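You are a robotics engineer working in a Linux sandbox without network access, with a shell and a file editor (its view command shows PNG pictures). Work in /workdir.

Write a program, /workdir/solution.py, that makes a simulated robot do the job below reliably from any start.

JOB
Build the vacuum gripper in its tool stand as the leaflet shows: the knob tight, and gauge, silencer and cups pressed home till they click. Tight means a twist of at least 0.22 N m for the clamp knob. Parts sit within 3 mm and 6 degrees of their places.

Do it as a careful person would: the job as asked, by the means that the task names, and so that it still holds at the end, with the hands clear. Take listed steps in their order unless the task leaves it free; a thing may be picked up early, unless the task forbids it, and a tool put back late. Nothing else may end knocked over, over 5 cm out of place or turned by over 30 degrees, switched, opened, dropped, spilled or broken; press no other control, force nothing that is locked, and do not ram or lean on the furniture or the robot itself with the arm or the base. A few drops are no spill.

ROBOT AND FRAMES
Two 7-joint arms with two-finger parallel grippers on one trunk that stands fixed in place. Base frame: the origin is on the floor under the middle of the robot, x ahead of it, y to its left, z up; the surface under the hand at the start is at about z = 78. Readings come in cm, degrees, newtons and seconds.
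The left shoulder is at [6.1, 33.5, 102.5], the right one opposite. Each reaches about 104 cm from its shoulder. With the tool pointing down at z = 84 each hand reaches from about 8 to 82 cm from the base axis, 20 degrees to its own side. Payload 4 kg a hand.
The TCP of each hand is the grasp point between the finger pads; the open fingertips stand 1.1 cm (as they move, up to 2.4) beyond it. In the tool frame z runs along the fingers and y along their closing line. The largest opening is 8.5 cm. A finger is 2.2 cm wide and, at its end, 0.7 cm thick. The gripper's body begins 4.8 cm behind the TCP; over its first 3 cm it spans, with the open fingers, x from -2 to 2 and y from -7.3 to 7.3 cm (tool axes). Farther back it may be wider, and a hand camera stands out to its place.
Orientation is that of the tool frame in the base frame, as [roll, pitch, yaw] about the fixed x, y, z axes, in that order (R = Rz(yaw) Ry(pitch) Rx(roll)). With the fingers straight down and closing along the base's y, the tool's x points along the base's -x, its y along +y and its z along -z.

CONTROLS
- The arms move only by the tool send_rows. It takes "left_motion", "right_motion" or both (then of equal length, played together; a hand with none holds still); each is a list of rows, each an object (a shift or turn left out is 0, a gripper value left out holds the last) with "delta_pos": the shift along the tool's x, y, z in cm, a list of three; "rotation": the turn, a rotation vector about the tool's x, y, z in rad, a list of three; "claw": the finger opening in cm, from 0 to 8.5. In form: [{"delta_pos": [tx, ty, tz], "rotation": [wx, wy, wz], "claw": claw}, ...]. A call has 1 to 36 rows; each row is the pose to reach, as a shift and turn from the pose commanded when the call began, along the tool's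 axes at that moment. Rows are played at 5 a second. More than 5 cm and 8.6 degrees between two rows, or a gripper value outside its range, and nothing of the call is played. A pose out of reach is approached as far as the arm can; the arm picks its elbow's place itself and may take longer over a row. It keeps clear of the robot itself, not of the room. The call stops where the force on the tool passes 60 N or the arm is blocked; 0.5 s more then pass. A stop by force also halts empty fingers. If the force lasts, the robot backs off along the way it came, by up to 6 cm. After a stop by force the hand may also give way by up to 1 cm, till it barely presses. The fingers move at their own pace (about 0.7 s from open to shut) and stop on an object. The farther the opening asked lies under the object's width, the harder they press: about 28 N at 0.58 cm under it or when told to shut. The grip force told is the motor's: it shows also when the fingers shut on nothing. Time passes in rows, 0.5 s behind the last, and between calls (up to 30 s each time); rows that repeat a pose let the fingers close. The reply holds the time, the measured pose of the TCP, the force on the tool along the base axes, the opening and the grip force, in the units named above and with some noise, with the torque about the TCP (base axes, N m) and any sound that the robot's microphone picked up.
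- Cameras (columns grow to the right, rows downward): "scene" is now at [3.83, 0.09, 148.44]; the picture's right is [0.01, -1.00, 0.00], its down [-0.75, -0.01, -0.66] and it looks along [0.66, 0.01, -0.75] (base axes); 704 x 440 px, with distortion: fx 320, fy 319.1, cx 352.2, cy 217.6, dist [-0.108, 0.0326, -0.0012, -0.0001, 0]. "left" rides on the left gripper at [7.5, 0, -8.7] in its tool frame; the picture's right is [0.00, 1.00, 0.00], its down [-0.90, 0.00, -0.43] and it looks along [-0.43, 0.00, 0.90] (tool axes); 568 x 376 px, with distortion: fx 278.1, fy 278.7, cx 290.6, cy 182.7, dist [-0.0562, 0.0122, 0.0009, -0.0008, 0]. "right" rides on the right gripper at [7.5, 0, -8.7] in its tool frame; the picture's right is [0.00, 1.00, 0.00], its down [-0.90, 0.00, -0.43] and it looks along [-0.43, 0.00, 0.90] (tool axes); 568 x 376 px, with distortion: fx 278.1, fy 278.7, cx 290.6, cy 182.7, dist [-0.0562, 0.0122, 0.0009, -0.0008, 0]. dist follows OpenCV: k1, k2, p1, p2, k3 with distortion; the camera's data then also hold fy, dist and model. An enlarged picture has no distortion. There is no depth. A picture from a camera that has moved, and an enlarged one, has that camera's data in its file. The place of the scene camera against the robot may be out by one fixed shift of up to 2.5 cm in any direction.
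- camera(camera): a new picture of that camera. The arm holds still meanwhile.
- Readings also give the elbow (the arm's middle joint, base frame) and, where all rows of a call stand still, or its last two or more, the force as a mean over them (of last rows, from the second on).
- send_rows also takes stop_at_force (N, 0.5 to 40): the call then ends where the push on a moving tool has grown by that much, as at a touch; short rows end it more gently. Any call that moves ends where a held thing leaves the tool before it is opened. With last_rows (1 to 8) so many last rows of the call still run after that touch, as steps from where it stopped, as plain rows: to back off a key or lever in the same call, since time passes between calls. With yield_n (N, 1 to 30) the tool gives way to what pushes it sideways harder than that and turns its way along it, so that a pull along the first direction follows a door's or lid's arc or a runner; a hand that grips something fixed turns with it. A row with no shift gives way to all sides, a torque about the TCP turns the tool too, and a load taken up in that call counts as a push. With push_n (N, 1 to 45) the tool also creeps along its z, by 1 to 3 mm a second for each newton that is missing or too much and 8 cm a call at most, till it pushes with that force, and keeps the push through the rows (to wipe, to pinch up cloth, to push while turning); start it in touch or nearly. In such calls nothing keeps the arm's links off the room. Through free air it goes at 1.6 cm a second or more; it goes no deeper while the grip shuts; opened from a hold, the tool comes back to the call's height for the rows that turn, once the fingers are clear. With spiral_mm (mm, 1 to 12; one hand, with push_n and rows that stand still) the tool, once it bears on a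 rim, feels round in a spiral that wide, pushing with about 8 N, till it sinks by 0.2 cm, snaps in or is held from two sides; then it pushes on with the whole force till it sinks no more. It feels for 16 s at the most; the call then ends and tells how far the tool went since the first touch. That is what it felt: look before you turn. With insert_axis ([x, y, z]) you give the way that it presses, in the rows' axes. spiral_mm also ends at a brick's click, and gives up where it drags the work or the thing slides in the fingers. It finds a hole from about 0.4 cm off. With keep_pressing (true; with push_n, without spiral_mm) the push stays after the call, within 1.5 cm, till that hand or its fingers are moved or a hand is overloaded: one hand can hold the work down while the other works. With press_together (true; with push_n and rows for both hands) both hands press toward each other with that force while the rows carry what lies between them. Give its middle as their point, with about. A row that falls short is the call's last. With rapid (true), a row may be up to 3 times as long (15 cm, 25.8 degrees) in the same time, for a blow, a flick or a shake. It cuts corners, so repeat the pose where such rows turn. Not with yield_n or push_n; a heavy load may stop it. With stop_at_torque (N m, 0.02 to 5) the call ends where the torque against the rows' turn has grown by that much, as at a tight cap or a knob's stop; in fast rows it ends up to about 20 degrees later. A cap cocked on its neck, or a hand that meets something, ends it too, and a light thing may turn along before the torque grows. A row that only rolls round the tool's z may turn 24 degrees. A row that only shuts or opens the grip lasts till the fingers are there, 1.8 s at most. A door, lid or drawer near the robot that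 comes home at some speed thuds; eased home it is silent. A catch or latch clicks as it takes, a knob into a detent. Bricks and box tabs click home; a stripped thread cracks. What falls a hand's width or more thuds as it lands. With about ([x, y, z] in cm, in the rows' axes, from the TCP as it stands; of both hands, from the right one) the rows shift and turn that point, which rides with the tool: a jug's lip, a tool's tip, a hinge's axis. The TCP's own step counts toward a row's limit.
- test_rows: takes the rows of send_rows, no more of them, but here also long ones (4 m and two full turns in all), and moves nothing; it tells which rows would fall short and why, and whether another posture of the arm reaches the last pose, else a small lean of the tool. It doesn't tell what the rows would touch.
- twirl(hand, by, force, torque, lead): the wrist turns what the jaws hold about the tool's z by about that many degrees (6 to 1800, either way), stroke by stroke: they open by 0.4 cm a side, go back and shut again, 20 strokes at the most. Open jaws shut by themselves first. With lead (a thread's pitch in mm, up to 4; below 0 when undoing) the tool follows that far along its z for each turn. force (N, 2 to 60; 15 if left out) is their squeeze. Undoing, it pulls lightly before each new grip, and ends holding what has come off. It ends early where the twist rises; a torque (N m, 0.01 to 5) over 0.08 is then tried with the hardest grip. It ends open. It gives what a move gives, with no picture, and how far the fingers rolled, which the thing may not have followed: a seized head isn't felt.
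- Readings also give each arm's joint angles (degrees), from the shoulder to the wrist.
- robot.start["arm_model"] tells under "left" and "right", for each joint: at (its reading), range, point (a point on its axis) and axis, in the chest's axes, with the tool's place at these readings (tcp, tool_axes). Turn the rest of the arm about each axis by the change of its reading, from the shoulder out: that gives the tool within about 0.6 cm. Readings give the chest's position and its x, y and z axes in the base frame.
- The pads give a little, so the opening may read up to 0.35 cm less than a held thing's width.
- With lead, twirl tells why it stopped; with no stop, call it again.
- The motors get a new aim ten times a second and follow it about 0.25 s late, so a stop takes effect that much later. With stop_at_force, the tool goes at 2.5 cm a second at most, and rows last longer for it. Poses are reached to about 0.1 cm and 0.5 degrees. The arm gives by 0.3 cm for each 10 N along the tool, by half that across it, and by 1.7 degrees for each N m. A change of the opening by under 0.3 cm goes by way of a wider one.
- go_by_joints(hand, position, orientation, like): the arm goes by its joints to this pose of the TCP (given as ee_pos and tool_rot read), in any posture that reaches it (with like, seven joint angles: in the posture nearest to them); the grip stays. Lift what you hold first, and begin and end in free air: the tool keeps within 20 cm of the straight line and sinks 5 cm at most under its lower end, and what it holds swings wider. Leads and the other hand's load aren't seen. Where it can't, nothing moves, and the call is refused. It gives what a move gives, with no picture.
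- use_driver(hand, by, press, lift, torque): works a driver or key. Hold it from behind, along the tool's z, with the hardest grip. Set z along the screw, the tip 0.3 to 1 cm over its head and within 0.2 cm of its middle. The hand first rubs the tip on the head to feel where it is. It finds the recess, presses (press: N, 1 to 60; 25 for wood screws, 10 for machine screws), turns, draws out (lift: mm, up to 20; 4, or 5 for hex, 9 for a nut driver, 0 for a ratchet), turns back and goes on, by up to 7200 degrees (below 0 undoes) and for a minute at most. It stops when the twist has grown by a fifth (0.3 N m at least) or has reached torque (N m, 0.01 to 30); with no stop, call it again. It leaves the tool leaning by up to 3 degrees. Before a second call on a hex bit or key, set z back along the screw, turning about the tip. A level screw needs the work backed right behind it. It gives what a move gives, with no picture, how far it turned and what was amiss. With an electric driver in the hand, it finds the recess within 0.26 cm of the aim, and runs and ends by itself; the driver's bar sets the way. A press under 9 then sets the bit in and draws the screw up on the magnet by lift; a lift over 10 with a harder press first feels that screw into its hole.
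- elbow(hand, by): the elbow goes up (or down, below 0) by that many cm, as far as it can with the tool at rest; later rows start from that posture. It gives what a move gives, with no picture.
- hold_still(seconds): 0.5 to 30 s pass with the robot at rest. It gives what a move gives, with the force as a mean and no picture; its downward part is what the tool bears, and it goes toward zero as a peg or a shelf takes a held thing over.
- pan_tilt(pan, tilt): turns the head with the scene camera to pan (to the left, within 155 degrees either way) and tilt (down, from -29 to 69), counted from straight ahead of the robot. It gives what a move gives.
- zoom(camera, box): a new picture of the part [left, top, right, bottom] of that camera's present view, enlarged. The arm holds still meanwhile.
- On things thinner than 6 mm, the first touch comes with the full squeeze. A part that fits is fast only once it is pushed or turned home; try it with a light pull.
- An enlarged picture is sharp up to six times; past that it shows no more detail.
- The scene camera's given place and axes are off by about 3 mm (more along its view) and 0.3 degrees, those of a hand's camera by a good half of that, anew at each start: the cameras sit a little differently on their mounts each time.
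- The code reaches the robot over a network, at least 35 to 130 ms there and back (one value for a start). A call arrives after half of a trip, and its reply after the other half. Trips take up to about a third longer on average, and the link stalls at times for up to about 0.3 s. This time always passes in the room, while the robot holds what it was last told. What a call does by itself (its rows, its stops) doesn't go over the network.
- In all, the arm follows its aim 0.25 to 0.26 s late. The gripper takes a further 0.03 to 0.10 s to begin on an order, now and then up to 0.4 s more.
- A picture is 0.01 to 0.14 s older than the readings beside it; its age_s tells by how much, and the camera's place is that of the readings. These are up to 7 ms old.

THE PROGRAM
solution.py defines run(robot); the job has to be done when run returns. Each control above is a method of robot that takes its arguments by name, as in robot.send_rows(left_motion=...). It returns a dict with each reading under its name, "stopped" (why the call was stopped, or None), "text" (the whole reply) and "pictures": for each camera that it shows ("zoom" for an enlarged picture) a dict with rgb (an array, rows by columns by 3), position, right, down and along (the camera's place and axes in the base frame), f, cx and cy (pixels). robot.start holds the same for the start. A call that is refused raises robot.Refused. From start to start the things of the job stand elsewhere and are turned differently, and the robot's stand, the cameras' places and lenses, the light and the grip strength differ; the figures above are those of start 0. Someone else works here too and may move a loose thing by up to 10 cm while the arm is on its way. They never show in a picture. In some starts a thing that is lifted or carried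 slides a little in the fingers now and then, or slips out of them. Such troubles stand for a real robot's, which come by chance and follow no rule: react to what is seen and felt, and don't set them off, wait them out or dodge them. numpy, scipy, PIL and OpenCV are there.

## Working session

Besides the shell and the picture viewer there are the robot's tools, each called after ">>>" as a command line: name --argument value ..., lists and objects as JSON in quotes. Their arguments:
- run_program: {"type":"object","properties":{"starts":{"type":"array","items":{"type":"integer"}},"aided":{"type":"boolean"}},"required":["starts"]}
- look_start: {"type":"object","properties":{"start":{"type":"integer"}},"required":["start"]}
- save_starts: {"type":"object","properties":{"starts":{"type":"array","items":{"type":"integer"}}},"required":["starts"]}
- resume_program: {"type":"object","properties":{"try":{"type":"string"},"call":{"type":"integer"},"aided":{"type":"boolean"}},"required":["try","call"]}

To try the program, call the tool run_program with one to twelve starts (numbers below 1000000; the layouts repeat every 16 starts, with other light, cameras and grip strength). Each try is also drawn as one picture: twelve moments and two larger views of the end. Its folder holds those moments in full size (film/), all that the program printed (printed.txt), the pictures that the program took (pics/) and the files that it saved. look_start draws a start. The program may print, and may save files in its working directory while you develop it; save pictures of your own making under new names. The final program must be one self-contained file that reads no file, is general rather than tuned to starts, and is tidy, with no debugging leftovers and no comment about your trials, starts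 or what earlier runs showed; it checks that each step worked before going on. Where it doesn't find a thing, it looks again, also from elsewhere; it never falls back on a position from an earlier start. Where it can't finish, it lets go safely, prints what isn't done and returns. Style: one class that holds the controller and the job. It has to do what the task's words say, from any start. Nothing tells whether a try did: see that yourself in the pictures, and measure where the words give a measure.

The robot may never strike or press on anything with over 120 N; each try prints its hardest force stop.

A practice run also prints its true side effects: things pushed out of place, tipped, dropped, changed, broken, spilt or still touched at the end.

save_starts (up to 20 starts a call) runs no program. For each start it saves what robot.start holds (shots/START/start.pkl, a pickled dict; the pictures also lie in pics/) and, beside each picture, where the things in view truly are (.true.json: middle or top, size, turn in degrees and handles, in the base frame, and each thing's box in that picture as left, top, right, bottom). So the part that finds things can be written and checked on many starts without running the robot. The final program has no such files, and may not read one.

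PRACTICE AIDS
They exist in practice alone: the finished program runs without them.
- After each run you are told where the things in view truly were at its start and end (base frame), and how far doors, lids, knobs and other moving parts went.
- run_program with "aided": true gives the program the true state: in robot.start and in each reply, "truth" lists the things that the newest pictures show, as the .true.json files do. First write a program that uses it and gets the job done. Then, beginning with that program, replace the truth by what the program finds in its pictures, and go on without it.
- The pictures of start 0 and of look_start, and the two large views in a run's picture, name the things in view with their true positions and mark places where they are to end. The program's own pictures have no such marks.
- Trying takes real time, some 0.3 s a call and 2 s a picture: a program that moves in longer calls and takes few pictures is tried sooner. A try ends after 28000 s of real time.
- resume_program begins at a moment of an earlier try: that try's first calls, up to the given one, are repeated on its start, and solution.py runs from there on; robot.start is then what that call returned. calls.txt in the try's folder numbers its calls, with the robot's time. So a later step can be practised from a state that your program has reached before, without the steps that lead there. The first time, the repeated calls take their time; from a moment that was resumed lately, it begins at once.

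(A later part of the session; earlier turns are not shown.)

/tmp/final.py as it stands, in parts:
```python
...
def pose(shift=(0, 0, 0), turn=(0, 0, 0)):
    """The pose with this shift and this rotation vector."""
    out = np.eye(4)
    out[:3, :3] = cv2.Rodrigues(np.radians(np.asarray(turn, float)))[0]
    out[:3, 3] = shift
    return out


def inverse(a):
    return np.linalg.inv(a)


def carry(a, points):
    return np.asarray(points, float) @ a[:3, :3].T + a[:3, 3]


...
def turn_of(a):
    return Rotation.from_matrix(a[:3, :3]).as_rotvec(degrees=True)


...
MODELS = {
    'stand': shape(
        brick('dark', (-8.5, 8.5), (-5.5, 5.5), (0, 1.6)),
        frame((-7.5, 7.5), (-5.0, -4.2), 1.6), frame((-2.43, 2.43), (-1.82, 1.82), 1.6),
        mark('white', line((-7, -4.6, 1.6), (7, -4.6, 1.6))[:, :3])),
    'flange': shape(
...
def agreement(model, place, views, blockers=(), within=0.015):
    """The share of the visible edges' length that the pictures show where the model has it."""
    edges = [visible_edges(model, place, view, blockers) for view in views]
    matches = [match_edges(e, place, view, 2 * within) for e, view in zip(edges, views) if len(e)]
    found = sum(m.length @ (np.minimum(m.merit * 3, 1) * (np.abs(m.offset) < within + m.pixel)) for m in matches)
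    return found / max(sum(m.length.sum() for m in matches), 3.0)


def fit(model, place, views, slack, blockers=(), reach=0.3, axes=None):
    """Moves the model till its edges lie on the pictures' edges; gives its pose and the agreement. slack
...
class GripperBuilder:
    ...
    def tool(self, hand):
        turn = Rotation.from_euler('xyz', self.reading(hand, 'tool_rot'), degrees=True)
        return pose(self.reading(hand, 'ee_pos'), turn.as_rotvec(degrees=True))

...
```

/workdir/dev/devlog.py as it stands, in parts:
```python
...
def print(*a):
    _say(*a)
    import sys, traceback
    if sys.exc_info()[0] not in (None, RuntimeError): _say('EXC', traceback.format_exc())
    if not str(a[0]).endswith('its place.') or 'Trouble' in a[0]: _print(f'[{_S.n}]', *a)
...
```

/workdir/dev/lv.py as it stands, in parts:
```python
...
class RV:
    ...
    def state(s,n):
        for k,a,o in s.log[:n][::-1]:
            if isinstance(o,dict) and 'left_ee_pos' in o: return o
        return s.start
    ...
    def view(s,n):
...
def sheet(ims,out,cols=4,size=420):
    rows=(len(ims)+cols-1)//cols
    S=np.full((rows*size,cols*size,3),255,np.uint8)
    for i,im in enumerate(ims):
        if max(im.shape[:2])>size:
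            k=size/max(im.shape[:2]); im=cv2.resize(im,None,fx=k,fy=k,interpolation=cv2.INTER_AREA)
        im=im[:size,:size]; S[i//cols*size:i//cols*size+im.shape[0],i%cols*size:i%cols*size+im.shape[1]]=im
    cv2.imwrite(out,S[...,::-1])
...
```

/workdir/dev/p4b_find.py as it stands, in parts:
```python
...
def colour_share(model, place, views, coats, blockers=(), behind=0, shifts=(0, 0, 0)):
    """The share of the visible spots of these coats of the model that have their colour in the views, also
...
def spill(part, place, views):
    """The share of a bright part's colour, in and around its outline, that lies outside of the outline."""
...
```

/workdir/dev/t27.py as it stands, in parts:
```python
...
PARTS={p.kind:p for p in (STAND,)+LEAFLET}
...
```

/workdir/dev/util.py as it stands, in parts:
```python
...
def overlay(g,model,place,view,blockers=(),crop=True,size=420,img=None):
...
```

View /tmp/s.png

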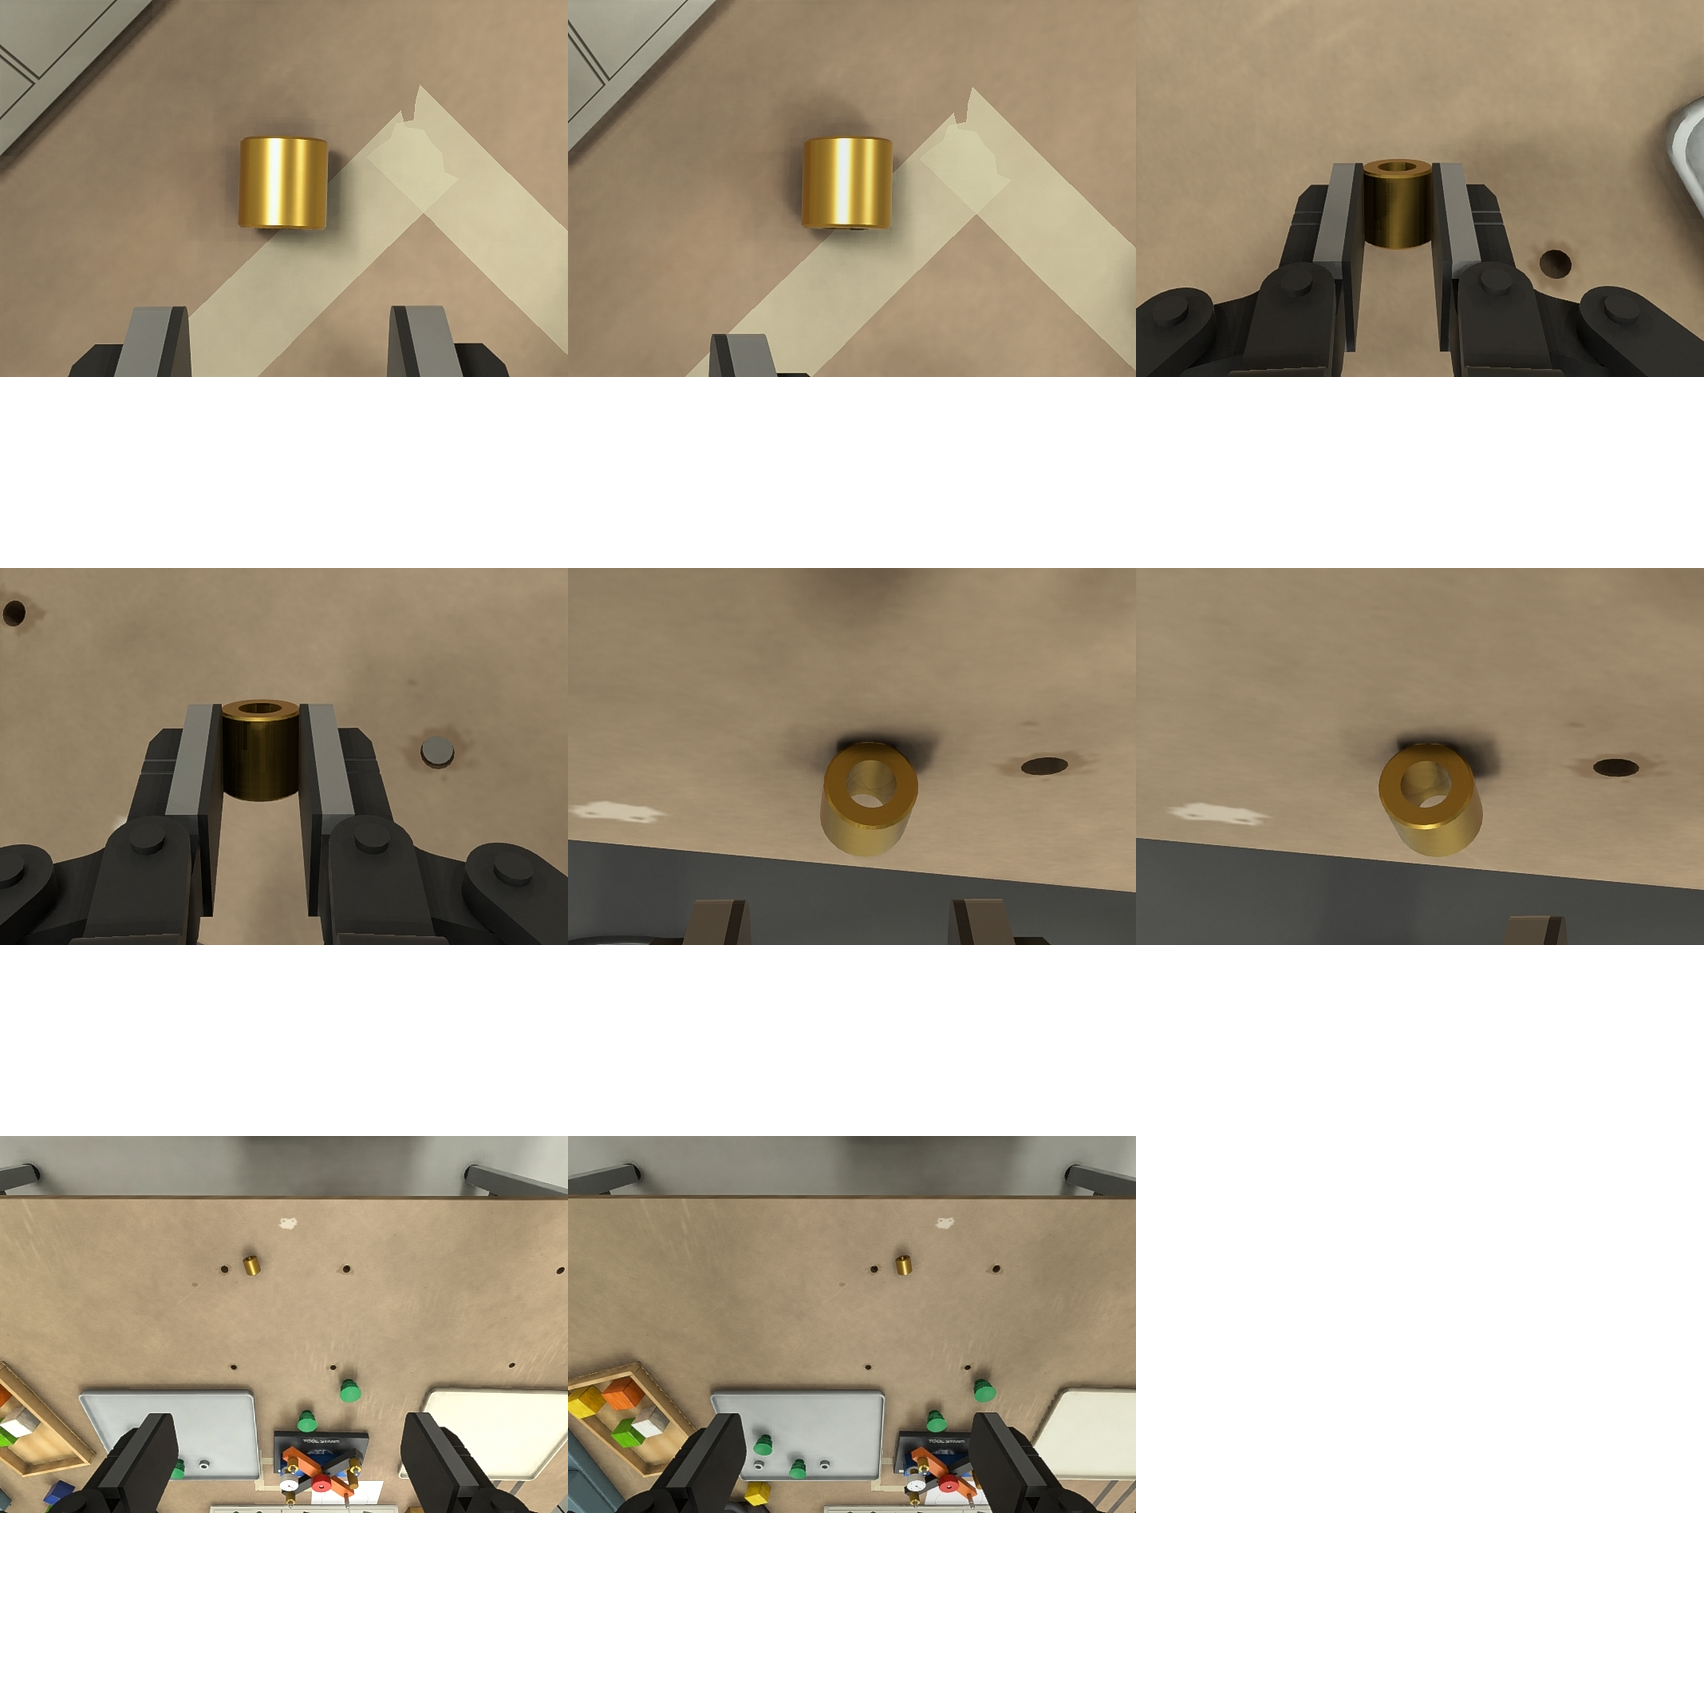

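```bash
cd /workdir/dev; cat > t56.py <<'E'
import os; os.environ['OMP_NUM_THREADS']='1'
from t27 import *
np.set_printoptions(suppress=True,precision=2)
r=RV(g,'030_start201'); m=MODELS['sleeve']; vs=[r.view(n) for n in (454,456)]
c=[pose((83.42,1.11,78.81),(0,0,a))@pose(turn=(0,88,0)) for a in range(0,360,3)]
T=fit(m,max(c,key=lambda q:agreement(m,q,vs,(),0.06)),vs,(1,1,1,9,9,9),(),0.2)[0]
st=r.state(460); tool=pose(st['left_ee_pos'],Rotation.from_euler('xyz',st['left_tool_rot'],degrees=True).as_rotvec(degrees=True))
grip=inverse(tool)@T; print(grip); ims=[]
for n in (464,468):
    v=r.view(n); p=v.tool@grip
    out=[(p,agreement(m,p,[v]))]+[fit(m,p,[v],s,(),re,v.tool) for s,re in (((0.05,0.03,0.03,0.2,0.02,3),0.2),((0.3,0.03,0.8,0.2,15,3),0.7))]
    piv=pose(carry(grip,(0,0,1)))
    out.append(fit(m,v.tool@piv@pose((-1.22,0,1.51),(0,-17,0))@inverse(piv)@grip,[v],(0.3,0.03,0.3,0.2,5,3),(),0.3,v.tool))
    for q,a in out:
        d=inverse(v.tool)@q@inverse(grip); print(n,round(a,2),carry(inverse(v.tool)@q,(0,0,1))-piv[:3,3],turn_of(d),'col',round(colour_share(m,q,[v],m.coats),2),'spill',round(spill(PARTS['sleeve'],q,[v]),2)); ims.append(overlay(g,m,q,v))
sheet(ims,'/tmp/s.png',4,420)
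E
python t56.py
```

```text
[[-0.25 -0.07  0.97 -1.19]
 [ 0.27 -0.96  0.    0.26]
 [ 0.93  0.26  0.26  2.28]
 [ 0.    0.    0.    1.  ]]
464 0.5 [-0. -0.  0.] [0. 0. 0.] col 0.56 spill 0.01
464 0.55 [0.02 0.   0.  ] [ 0.  -0.  -0.2] col 0.52 spill 0.01
464 0.57 [ 0.08 -0.   -0.04] [-0.   -0.63  0.04] col 0.49 spill 0.01
464 0.7 [-1.25  0.01  1.54] [ -0.05 -17.03  -0.31] col 0.47 spill 0.26
468 0.46 [0. 0. 0.] [0. 0. 0.] col 0.44 spill 0.0
468 0.48 [ 0.01 -0.    0.  ] [ 0.   -0.   -0.48] col 0.45 spill 0.01
468 0.47 [ 0.08 -0.01 -0.05] [ 0.    0.24 -0.25] col 0.36 spill 0.01
468 0.59 [-1.22 -0.    1.49] [ -0.04 -16.98  -0.25] col 0.31 spill 0.46
```

View /tmp/s.png

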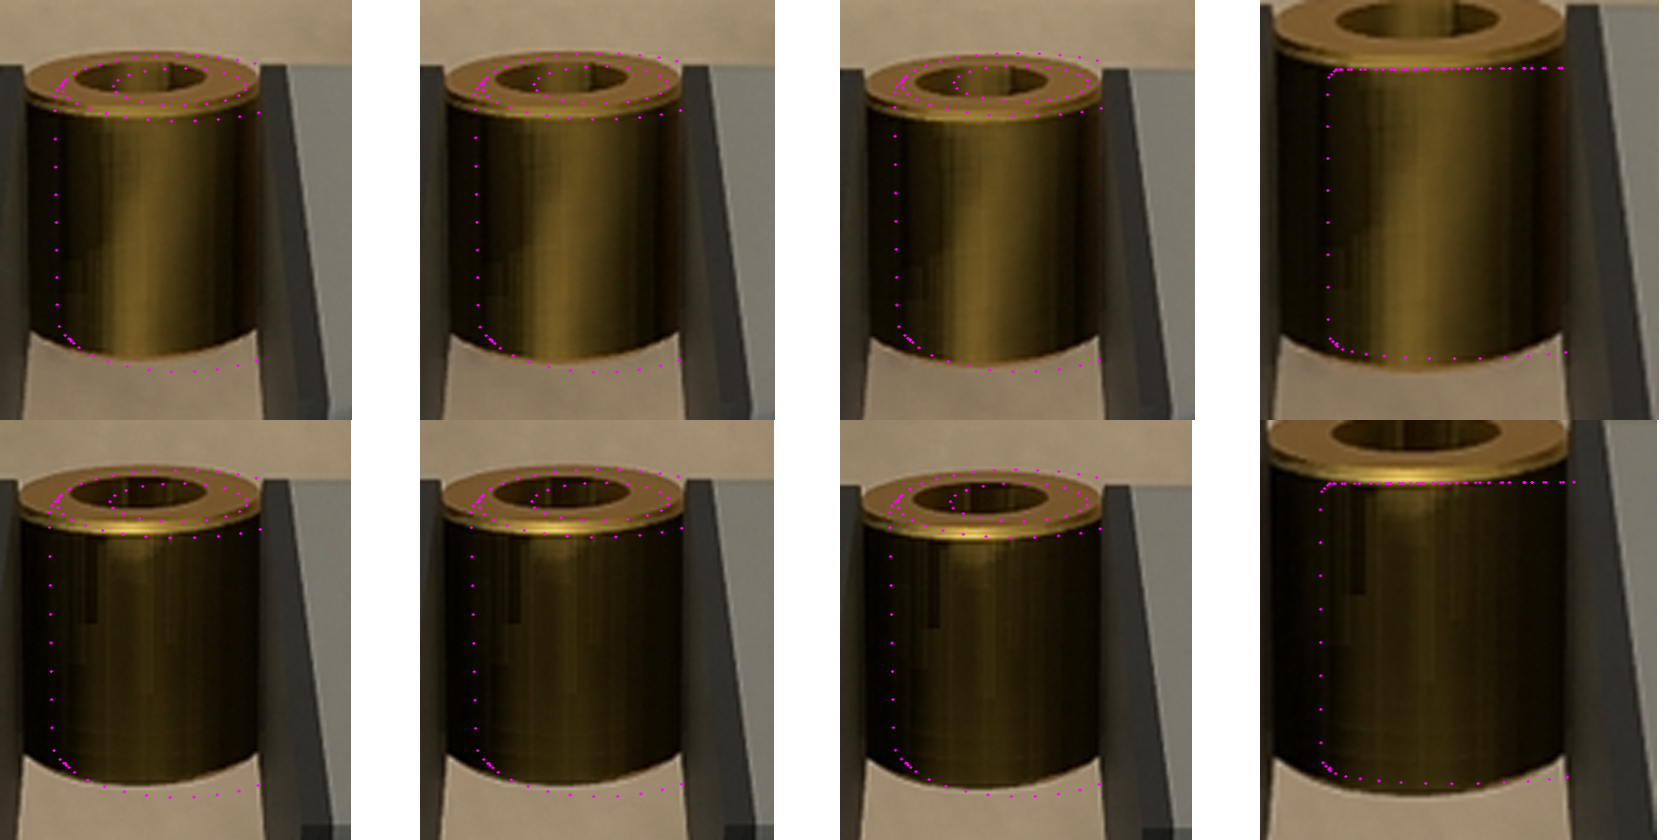

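```bash
cd /workdir; ls dev; wc -l dev/p*.py; cat dev/mk.sh
```

```text
BATCH of 12 FAILED (10x 'simulator could not run', 1 oom): all run at once in this sandbox -> use <=4-5 starts per call; keep compute gaps short. starts used: 112,114-116,118-120,122-125,127 (124 built)
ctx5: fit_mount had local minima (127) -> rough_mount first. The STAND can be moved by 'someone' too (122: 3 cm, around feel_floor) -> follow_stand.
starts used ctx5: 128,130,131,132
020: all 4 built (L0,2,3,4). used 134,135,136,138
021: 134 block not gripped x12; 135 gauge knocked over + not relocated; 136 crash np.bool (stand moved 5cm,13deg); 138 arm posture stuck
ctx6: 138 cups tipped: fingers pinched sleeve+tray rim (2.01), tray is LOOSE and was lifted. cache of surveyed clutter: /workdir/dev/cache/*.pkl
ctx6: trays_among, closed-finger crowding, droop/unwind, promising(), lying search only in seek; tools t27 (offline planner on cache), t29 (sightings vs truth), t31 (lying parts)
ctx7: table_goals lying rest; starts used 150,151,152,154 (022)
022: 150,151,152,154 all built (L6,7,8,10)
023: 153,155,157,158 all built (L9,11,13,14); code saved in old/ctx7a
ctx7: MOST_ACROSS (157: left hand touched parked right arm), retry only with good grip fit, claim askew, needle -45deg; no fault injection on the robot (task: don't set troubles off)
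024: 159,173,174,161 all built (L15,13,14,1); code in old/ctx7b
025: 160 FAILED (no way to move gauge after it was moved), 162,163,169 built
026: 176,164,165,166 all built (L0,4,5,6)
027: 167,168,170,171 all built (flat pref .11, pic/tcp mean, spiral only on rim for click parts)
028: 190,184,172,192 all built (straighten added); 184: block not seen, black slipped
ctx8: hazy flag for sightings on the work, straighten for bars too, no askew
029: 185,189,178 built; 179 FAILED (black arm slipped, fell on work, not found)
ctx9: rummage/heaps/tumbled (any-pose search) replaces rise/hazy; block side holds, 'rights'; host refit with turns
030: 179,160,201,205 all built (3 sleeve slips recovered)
base0.py
cache
devlog.py
e1.py
e10.py
e2.py
e3.py
e4.py
e5.py
e6.py
e7.py
e8.py
e9.py
ed.py
ex.py
lv.py
lying.pkl
mk.sh
mkst.py
old
p0_head.py
p1_shapes.py
p2_parts.py
p2b_table.py
p3_fit.py
p4_stereo.py
p4b_find.py
p5_arm.py
p6_class.py
rep.sh
seg.sh
stop_after_survey.py
stop_at_trouble.py
t1.py
t10.py
t11.py
t12.py
t13.py
t14.py
t15.py
t16.py
t17.py
t18.py
t19.py
t2.py
t20.py
t21.py
t22.py
t23.py
t24.py
t25.py
t26.py
t27.py
t28.py
t29.py
t3.py
t30.py
t31.py
t32.py
t33.py
t34.py
t35.py
t36.py
t37.py
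t38.py
t39.py
t4.py
t40.py
t41.py
t42.py
t43.py
t44.py
t45.py
t46.py
t47.py
t48.py
t49.py
t5.py
t50.py
t51.py
t52.py
t53.py
t54.py
t55.py
t56.py
t6.py
t7.py
t8.py
t9.py
util.py
   85 dev/p0_head.py
  133 dev/p1_shapes.py
   84 dev/p2_parts.py
   63 dev/p2b_table.py
  148 dev/p3_fit.py
   93 dev/p4_stereo.py
  285 dev/p4b_find.py
  124 dev/p5_arm.py
  835 dev/p6_class.py
 1850 total
#!/bin/bash
# mk.sh [final] : build solution.py
cd /workdir/dev
cat p0_head.py p1_shapes.py p2_parts.py p2b_table.py p3_fit.py p4_stereo.py p4b_find.py p5_arm.py p6_class.py > /tmp/final.py
if [ "$1" = final ]; then cp /tmp/final.py ../solution.py; else cat /tmp/final.py devlog.py $1 > ../solution.py; fi
python3 -c "exec(open('/workdir/solution.py').read())" && wc -l ../solution.py
```

```bash
cd /workdir/dev; sed -n 1,420p p6_class.py
```

```text
# ------------------------------------------------------------------------------------- the job

LEVEL_SLACK = (0.1, 0.1, 0.002, 0.01, 0.01, 1)  # how far a built part may be off its last measured pose
TALL = 12  # what stands higher above the table than this is no part of the job
SURE, FAINT = 1.0, 0.68  # a sighting's score above which it is seldom false, and below which it is seldom true
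# Where the table is looked over; for a further search also with what turn of the hand and least score.
MIDDLE, SCAN_RANGE = (54, 0, 0), ((44, -44), (78, 44))
STATIONS = ((46, 30), (72, 30), (72, 0), (46, 0), (46, -30), (72, -30))
LOOKOUTS = ([(x, y, 50, 0.85) for x, y in STATIONS]
            + [(x, y, 110, 0.72) for y in (44, 15, -15, -44) for x in (34, 56, 76)])


class GripperBuilder:
    """Drives the two arms through the job. A step that does not work out raises RuntimeError."""

    def __init__(self, robot):
        self.robot = robot
        self.state = robot.start
        self.hands = []
        for name in SIDE:
            shoulder = np.add(self.state['chest position'], self.state['arm_model'][name]['point'][1])
            hand = Bag(name=name, shoulder=shoulder, mount=MOUNT, balance=None, offsets=[], parked=False,
                       samples=1, width=8.5, load=None)
            hand.aim = self.tool(hand)
            self.hands.append(hand)
        self.floor = 78.0
        self.things = []
        self.built = {}
        self.seats = [Bag(part=part, host=host, offset=offset, thing=None)
                      for part in LEAFLET for host, offset in part.seats]
        self.clutter = np.zeros((0, 6))  # raised points of no known thing, each with the line that it was seen along
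        self.trays = []
        self.overviews = {}
        self.lookouts = list(LOOKOUTS)
        self.losses = []
        self.mirages = []
        self.rummaged = []
        self.failed_poses = []
        self.trail = [np.array(STATIONS[0])]
        self.heard = ''

    # ---- readings and moves

    def ask(self, control, **arguments):
        try:
            reply = getattr(self.robot, control)(**arguments)
        except self.robot.Refused as refusal:
            raise RuntimeError(f'{control} was refused: {refusal}') from None
        self.heard += str(reply.get('heard', ''))
        if 'left_ee_pos' in reply:
            self.state = reply
        return reply

    def reading(self, hand, name):
        return np.array(self.state[f'{hand.name}_{name}'], float)

    def tool(self, hand):
        turn = Rotation.from_euler('xyz', self.reading(hand, 'tool_rot'), degrees=True)
        return pose(self.reading(hand, 'ee_pos'), turn.as_rotvec(degrees=True))

    def resync(self, hand):
        """Estimates the commanded pose from the measured one and from how far the arm gives."""
        tool = self.tool(hand)
        force = self.reading(hand, 'contact_force') @ tool[:3, :3]
        give = -force * [0.015, 0.015, 0.038] if np.linalg.norm(force) > 3 else np.zeros(3)
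        hand.aim, hand.samples = tool @ pose(give), 0

    def play(self, hand, poses, width=None, **options):
        """Sends the poses as rows. Gives the reason if the call was stopped."""
        poses, stopped = list(poses), None
        while poses and not stopped:
            rows = rows_of(hand.aim, poses[:36])
            count = next((i for i, r in enumerate(rows) if np.linalg.norm(r['rotation']) > 2.9), len(rows))
            if width is not None:
                hand.width = rows[0]['claw'] = float(np.clip(width, 0, 8.5))
            stopped = self.ask('send_rows', **{f'{hand.name}_motion': rows[:count]}, **options)['stopped']
            hand.aim, poses = poses[count - 1], poses[count:]
            error = inverse(hand.aim) @ self.tool(hand)
            astray = np.linalg.norm(error[:3, 3]) > 0.5 or np.linalg.norm(turn_of(error)) > 1.5
            if stopped or astray or 'push_n' in options:
                self.resync(hand)
            elif np.linalg.norm(self.reading(hand, 'contact_force')) < 3:
                hand.samples = min(hand.samples + 1, 6)
                hand.aim = hand.aim @ pose(error[:3, 3] / hand.samples, turn_of(error) / hand.samples)
            if hand.load and not hand.width and self.reading(hand, 'width') < hand.load.hold.width / 2:
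                thing, hand.load = hand.load.thing, None
                self.forget(thing)
                self.trail.append(self.tool(hand)[:2, 3])
                raise RuntimeError(f'the {thing.part.name} slipped out of the fingers')
        return stopped

    def move(self, hand, goal, step=4.5, width=None, **options):
        return self.play(hand, between(hand.aim, goal, step) + [goal], width, **options)

    def set_fingers(self, hand, width):
        self.play(hand, [hand.aim], width)

    def can_follow(self, hand, poses):
        """Asks the robot whether the arm can pass through these poses."""
        picks = np.unique(np.linspace(0, len(poses) - 1, min(len(poses), 30)).round().astype(int))
        reply = self.ask('test_rows', **{f'{hand.name}_motion': rows_of(hand.aim, [poses[i] for i in picks])})
        return 'fall short' not in reply['text']

    def go_by_joints(self, hand, goal):
        """Brings the arm through free air to the goal, in its plain posture with the elbow up."""
        arm, azimuth = posture(hand, goal), bearing(hand, goal[:3, 3])
        self.ask('go_by_joints', hand=hand.name, position=goal[:3, 3].tolist(),
                 orientation=Rotation.from_matrix(goal[:3, :3]).as_euler('xyz', degrees=True).tolist(),
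                 like=[float(a) for a in (-SIDE[hand.name] * azimuth, 20, 0, 80, 0, arm.bend, arm.roll)])
        self.resync(hand)

    # ---- travel

    def off_rims(self, points):
        """These points, but for those on the trays' rims."""
        for tray in self.trays:
            points = points[(np.abs(off_rim(tray, points)) > 0.7) | (points[:, 2] > self.floor + 2.2)]
        return points

    def obstacles(self, left_out=None):
        """Points on everything that stands on the table."""
        skins = [carry(t.pose, t.model.skin) for t in self.things if t is not left_out]
        return np.vstack([self.off_rims(self.clutter[:, :3])] + [rim_of(tray) for tray in self.trays] + skins)

    def room(self, hand, tool, width, points, limit):
        """How far the hand and its load are from the points and from things of usual height, up to the limit."""
        bodies = [(hand_model(round(width, 1)), tool)]
        if hand.load:
            bodies.append((hand.load.thing.model, tool @ hand.load.grip))
        return min(min(gap(model, place, points, limit), carry(place, model.corners)[:, 2].min() - self.floor - 3.6)
                   for model, place in bodies)

    def route(self, hand, goal, height, pull):
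        """Up to the height, back by pull, across with the turn that keeps the last joint in its range,
        and down to the goal. Gives the rising, the level and the sinking poses."""
        tops = [shifted(p, (0, 0, height - p[2, 3])) for p in (hand.aim, goal)]
        a, d = [within_reach(hand, p) for p in tops]
        b, c = [within_reach(hand, shifted(p, (-np.clip(p[0, 3] - 45, 0, pull), 0, 0))) for p in tops]
        rolls = np.r_[self.reading(hand, 'joint angles')[6], posture(hand, [b] + between(b, c) + [goal]).roll]
        laps = SIDE[hand.name] * round(np.unwrap(rolls, period=360)[-1] / 360)
        across = [within_reach(hand, p) for p in between(b, c, 4.2, laps)]
        level = [p for u, v in zip([b] + across, across) for p in between(u, v, 4.9)]
        return between(hand.aim, a, 3), between(a, b) + level + between(c, d), between(d, goal, 3)

    def travel(self, hand, goal, width=None):
        """Goes to the goal, with the other hand out of the way."""
        for other in self.hands:
            if other is not hand:
                self.park(other)
        hand.parked = False
        self.follow(hand, goal, width)

    def way_to(self, hand, goal, width):
        """The lowest way to the goal that leaves room all round; None if the arm cannot follow it."""
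        points, ways, wanted = self.obstacles(hand.load and hand.load.thing), [], 1.4
        opening = max(float(self.reading(hand, 'width')), width or 0)
        for rise, pull in ((0, 0), (2, 0), (4, 0), (7, 0), (4, 14), (8, 14), (12, 0), (12, 20), (18, 25)):
            up, level, down = self.route(hand, goal, max(hand.aim[2, 3], goal[2, 3]) + rise, pull)
            probes = [p for a, b in zip(up[-1:] + level, level) for p in between(a, b, 2.3)]
            room = min(self.room(hand, p, opening, points, wanted) for p in probes)
            ways.append((room - 0.03 * len(ways), up + level + down + [goal]))
            if room >= wanted:
                break
        poses = max(ways, key=lambda way: way[0])[1]
        return poses if self.can_follow(hand, poses) else None

    def follow(self, hand, goal, width):
        """Goes to the goal. The arm's posture is put right first if it is odd, or if it bars the way."""
        if abs((self.reading(hand, 'elbow') - hand.shoulder) @ posture(hand, hand.aim).normal) > 7:
            self.ask('elbow', hand=hand.name, by=25)
        joints = self.reading(hand, 'joint angles')
        poses = joints[5] > 0 and abs(joints[4]) < 100 and self.way_to(hand, goal, width)
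        if not poses:
            self.unwind(hand)
            poses = self.way_to(hand, goal, width)
        if not poses or self.play(hand, poses, width) or np.linalg.norm(self.tool(hand)[:3, 3] - goal[:3, 3]) > 0.6:
            self.failed_poses.append(goal)
            raise RuntimeError(f'the {hand.name} hand did not get to {goal[:3, 3].round()}')

    def unwind(self, hand):
        """Raises the hand, draws it back from the far side of the table, and gives the arm its plain posture."""
        for height, back in ((15, 0), (24, ramp(hand.aim[0, 3] - 55))):
            rise = ramp(self.floor + height - hand.aim[2, 3])
            self.move(hand, within_reach(hand, shifted(hand.aim, (-back, 0, rise))), 3)
        self.go_by_joints(hand, hand_pose((44, 30 * SIDE[hand.name], self.floor + 26), 160 * SIDE[hand.name]))

    def park(self, hand):
        """Takes the hand to its own side, out of the other one's way."""
        if not hand.parked:
            side = SIDE[hand.name]
            yaw = side * np.clip(205 - self.reading(hand, 'joint angles')[6], 70, 340)
            self.follow(hand, hand_pose((38, 47 * side, self.floor + 23), yaw), None)
            hand.parked = True

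    # ---- looking

    def look(self, hand, at=None, radius=None):
        """An enlarged picture by the hand's camera: of a ball around a point, or of all above the fingers.
        The tool's place in it is the mean of the last reading and of what the camera's own data give."""
        camera = self.robot.start['pictures'][hand.name]
        size, tool = np.array(camera['rgb'].shape[1::-1]), self.tool(hand)
        middle, half = size * [0.5, 0.4], size * 0.4
        if radius:
            local = carry(inverse(tool @ hand.mount), at)
            half = size / 2 * np.clip(2 * camera['f'] * radius / local[2] / size[1], 1 / 6, 1)
            middle = np.clip([camera['cx'], camera['cy']] + camera['f'] * local[:2] / local[2], half, size - half)
        reply = self.ask('zoom', camera=hand.name, box=np.r_[middle - half, middle + half].tolist())
        view = view_of(reply['pictures']['zoom'])
        if hand.balance is None and not radius:
            table = np.median(view.image[:view.size[1] // 2].reshape(-1, 3), 0)
            hand.balance = np.float32(TABLE_COLOUR * table[1] / table)
        pictured = view.pose @ inverse(MOUNT)
        hand.offsets.append(pictured[:3, 3] - tool[:3, 3])
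        tool = shifted(pictured, -(hand.offsets[-1] + np.median(hand.offsets, 0)) / 2)
        view.tool, view.pose, view.balance = tool, tool @ hand.mount, hand.balance
        view.blockers = [(hand_model(round(float(self.reading(hand, 'width')), 1), False), tool)]
        return view

    def blockers(self, thing):
        """The other things near enough to hide some of this one."""
        return [(t.model, t.pose) for t in self.things if t is not thing
                and np.linalg.norm(t.pose[:3, 3] - thing.pose[:3, 3]) < t.model.radius + thing.model.radius + 5]

    def views_over(self, at, turn, radius=None):
        """Three pictures from high above a point: of a ball around it, or of the table."""
        hand, (x, y) = self.nearer_hand(at), np.clip(at[:2], *SCAN_RANGE)
        side, turn, views = SIDE[hand.name], min(turn, 250 - 2.5 * x), []
        centre = pose((x, y, self.floor), (0, 0, side * (ramp(side * bearing(hand, (x, y)) + 20) + turn)))
        for offset in ((-16, 5 * side, 33), (-16, -5 * side, 33), (-11, 0, 33)):
            goal = within_reach(hand, centre @ hand_pose(offset, 0, (0, -12, 0)))
            self.move(hand, goal) if views else self.travel(hand, goal, 8.5)
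            views.insert(0, self.look(hand, at, radius))
        return views

    def scan(self, x, y, turn=0):
        """Pictures of the table around a point, and the relief that they show."""
        views = self.views_over((x, y), turn)
        for view in views:
            view.free = free_pixels(view)
        points, at = relief(views[0], views[1:], self.floor), np.clip((x, y), *SCAN_RANGE)
        self.overviews[tuple(np.rint(at / 10))] = Bag(**{**vars(views[0]), 'slopes': None, 'tints': None})
        station = Bag(at=at, turn=turn, views=views, points=points[points[:, 2] > self.floor + 0.7])
        stale = in_core(station, self.clutter) & (self.clutter[:, 2] < self.floor + 7)
        rays = unit(station.points - views[0].pose[:3, 3])
        self.clutter = np.vstack([self.clutter[~stale], np.c_[station.points, rays]])
        self.trays = station.trays = trays_among(self.clutter[:, :3], self.floor)
        return station

    def digest(self, station, parts, least=0.95, lying=None):
        """Seeks these parts in a scan, one small kind also on its side."""
        chart = chart_of(station, self.floor)
        self.remap(station, [thing for part in parts for thing in sightings(chart, part, FAINT, part is lying)], least)

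    def remap(self, station, fresh, least):
        """Brings the map up to date with a scan and the things freshly sighted in it. Near a place where such
        a part was lost, less than the least score will do."""
        known = [t for t in self.things if t.seat or t.fast or not in_core(station, t.pose[:3, 3])
                 or agreement(t.model, t.pose, station.views, self.blockers(t), 0.1) > 0.45]
        for thing in fresh:
            thing.score -= self.doubt(thing)
        self.things = []
        for thing in sorted(known + fresh, key=lambda t: -t.score - 9 * t.fast):
            if any(thing is t for t in fresh):
                alike = [(t.model, t.pose) for t in self.things if t.part.colour == thing.part.colour and t.part.seats]
                likely = any(part is thing.part and np.linalg.norm(at - thing.pose[:2, 3]) < 15
                             for part, at in self.losses)
                if (thing.score < (FAINT if likely else least)
                        or colour_share(thing.model, thing.pose, station.views, thing.model.coats, alike, 5) < 0.2):
                    continue
            if thing.seat or not any(overlap(thing, t) or overlap(t, thing) for t in self.things):
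                self.things.append(thing)
                self.unclutter(thing)

    def rummage(self, part, station):
        """Looks closely at the nearest heaps in a scan that nothing on the map explains, at each one twice at
        the most. The part may have fallen there in any way."""
        points = self.off_rims(station.points)
        points = points[(points[:, 2] < self.floor + 9) & (np.linalg.norm(points[:, :2] - station.at, axis=1) < 22)]
        for thing in self.things:
            if thing.score > SURE:
                points = points[distance(thing.model, carry(inverse(thing.pose), points)) > 0.45]
        found = [heap for heap in heaps(part, station.views[0], points)
                 if sum(np.linalg.norm(at - heap[:3, 3]) < 2.5 for at in self.rummaged) < 2]
        for heap in sorted(found, key=lambda heap: np.linalg.norm(heap[:2, 3] - station.at))[:3]:
            if self.missing(part):
                self.rummaged.append(heap[:3, 3])
                views = self.views_over(heap[:3, 3], station.turn, part.model.radius + 2.5)
                sure = [(t.model, t.pose) for t in self.things if t.score > SURE]
                place, match = tumbled(part, heap, views, sure)
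                if match > 0.65:
                    self.remap(station, [thing_of(part, place, 0.8 + match)], SURE)

    def dismiss(self, thing):
        """Takes a sighting that was not borne out off the map, and doubts its like from then on."""
        self.mirages.append((thing.part, carry(thing.pose, thing.model.middle)))
        self.forget(thing)

    def doubt(self, thing):
        """Grows with each close look that has shown no such part at this place."""
        middle = carry(thing.pose, thing.model.middle)
        return 0.25 * sum(part is thing.part and np.linalg.norm(at - middle) < 2 for part, at in self.mirages)

    def unclutter(self, thing):
        """Drops the points that show this thing, also those whose depth was misjudged."""
        back = inverse(thing.pose)
        points, rays = carry(back, self.clutter[:, :3]), self.clutter[:, 3:] @ back[:3, :3].T
        near = np.linalg.norm(points - thing.model.middle, axis=1) < thing.model.radius + 3
        near[near] = np.any([distance(thing.model, points[near] + along * rays[near]) < 0.4
                             for along in np.arange(-2.5, 2.6, 0.5)], 0)
        self.clutter = self.clutter[~near]

    def forget(self, thing):
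        self.things = [t for t in self.things if t is not thing]

    def nearer_hand(self, at):
        """The free hand for a job at this point; one that is already out is preferred."""
        free = [hand for hand in self.hands if not hand.load]
        return min(free, key=lambda hand: np.linalg.norm(hand.shoulder[:2] - at[:2]) + 8 * hand.parked)

    def survey(self):
        """Finds the stand, gauges the cameras on it, and maps the parts."""
        for hand in self.hands:
            self.go_by_joints(hand, hand_pose((38, 47 * SIDE[hand.name], self.floor + 26), 70 * SIDE[hand.name]))
            hand.parked = True
        x, y, turn = MIDDLE
        for lookout in LOOKOUTS:
            self.digest(self.scan(x, y, turn), [STAND], 0.8)
            x, y, turn, _ = lookout
            if self.things:
                stand = self.things[0]
                if self.calibrate(stand):
                    break
                self.dismiss(stand)
                x, y = stand.pose[:2, 3]
        else:
            raise RuntimeError('the tool stand was not found')
        stand.seat, stand.score = True, np.inf
        self.things, self.built, self.overviews, self.clutter = [stand], {'stand': stand}, {}, self.clutter[:0]
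        for x, y in STATIONS:
            self.digest(self.scan(x, y), LEAFLET)

    def calibrate(self, stand):
        """Measures the stand and each camera's mount by views from all round, and the stand's height by touch.
        Tells whether all the views show the stand as it should be."""
        hands = sorted(self.hands, key=lambda h: np.linalg.norm(h.shoulder - stand.pose[:3, 3]))
        for hand in hands:
            views = self.views_round(hand, stand)
            for rise in (1.0, 0.002) if hand is hands[0] else (0.002,):
                place, mount = fit_mount(stand.model, upright(stand.pose, self.floor), views, rise)
                match, reversed_match = [agreement(stand.model, place @ spin(a), views) for a in STAND.facings]
                if match < max(0.72, reversed_match):
                    return False
                stand.pose, hand.mount = place, mount
                if rise == 1.0:
                    self.feel_floor(hand, stand)
        return True

    def views_round(self, hand, stand):
        top, points, views = carry(stand.pose, (0, 0, 1.6)), self.obstacles(), []
        for turn, pitch, away in ((30, -15, 28), (70, 0, 19), (160, 0, 19), (250, 0, 19), (250, 15, 30)):
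            tool = hand_pose((0, 0, 0), bearing(hand, top) + SIDE[hand.name] * turn) @ pose(turn=(0, pitch, 0))
            goals = [within_reach(hand, shifted(tool, top - carry(tool @ MOUNT, (0, 0, away + more))), top)
                     for more in (0, 4, 8, 12)]
            self.travel(hand, max(goals, key=lambda goal: self.room(hand, goal, 8.5, points, 2.5)))
            views.append(self.look(hand, top, 8.5))
        return views

    def feel_floor(self, hand, stand):
        """Touches the top of the stand with the shut fingers, to learn the height of the table."""
        spots = carry(stand.pose, [(-5.5, 0.5, 1.6), (5.5, 0.5, 1.6)])
        spot = min(spots, key=lambda p: np.linalg.norm(p - hand.shoulder))
        tool = within_reach(hand, hand_pose(spot + 10 * UP, hand_terms(hand.aim)[3]), spot)
        self.travel(hand, tool, 0)
        tips = corners((-1.12, 1.12), (-0.7, 0.7), (fingertip(0),))
        drop = carry(tool, tips)[:, 2].min() - spot[2]
        if self.move(hand, shifted(tool, -(drop + 0.8) * UP), 0.4, stop_at_force=4):
            self.move(hand, shifted(hand.aim, -0.15 * UP))
            felt = carry(self.tool(hand), tips)[:, 2].min() - 1.6
        else:
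            felt = np.inf
        self.floor = felt if abs(felt - stand.pose[2, 3]) < 0.5 else stand.pose[2, 3]
        self.move(hand, tool)

    def search(self, part):
        """Goes on looking the table over, from other sides and farther out, till such a part is found."""
        while not self.loose(part):
            if not self.lookouts:
                raise RuntimeError(f'no {part.name} was found')
            x, y, turn, least = self.lookouts.pop(0)
            self.seek(part, self.scan(x, y, turn), least)

    def seek(self, part, station, least=0.95):
        """Takes in a scan. A part that is still missing is sought more closely."""
        if np.abs(station.at - self.built['stand'].pose[:2, 3]).max() < 20:
            self.follow_stand(station)
        self.digest(station, self.wanted(), least, None if part.model.long else part)
        if self.missing(part):
            self.rummage(part, station)

    def follow_stand(self, station):
        """If the scan shows that the stand has been moved, moves it on the map with all that is built on it."""
        stand, work = self.built['stand'], [thing for thing in self.things if thing.seat]
        before = agreement(stand.model, stand.pose, station.views, self.blockers(stand), 0.05)
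        for seen in sightings(chart_of(station, self.floor), STAND, 0.7) if before < 0.6 else ():
            change = upright(seen.pose, self.floor) @ inverse(stand.pose)
            blockers = [(thing.model, change @ thing.pose) for thing in work if thing is not stand]
            place, match = fit(stand.model, change @ stand.pose, station.views, LEVEL_SLACK, blockers)
            if match > max(before + 0.15, 0.6):
                change = upright(place, self.floor) @ inverse(stand.pose)
                for thing in work:
                    thing.pose = change @ thing.pose
                print('The tool stand has been moved.')
                break
        for thing in work:
            self.unclutter(thing)

    def measure(self, hand, thing):
        """Measures the thing, and the seats that it is close to, in two close views. Tells whether it is there."""
        at, radius = carry(thing.pose, thing.model.middle), max(thing.model.radius + 1.2, 3.8)
        views, points = [self.look(hand, at, radius)], self.obstacles()
```

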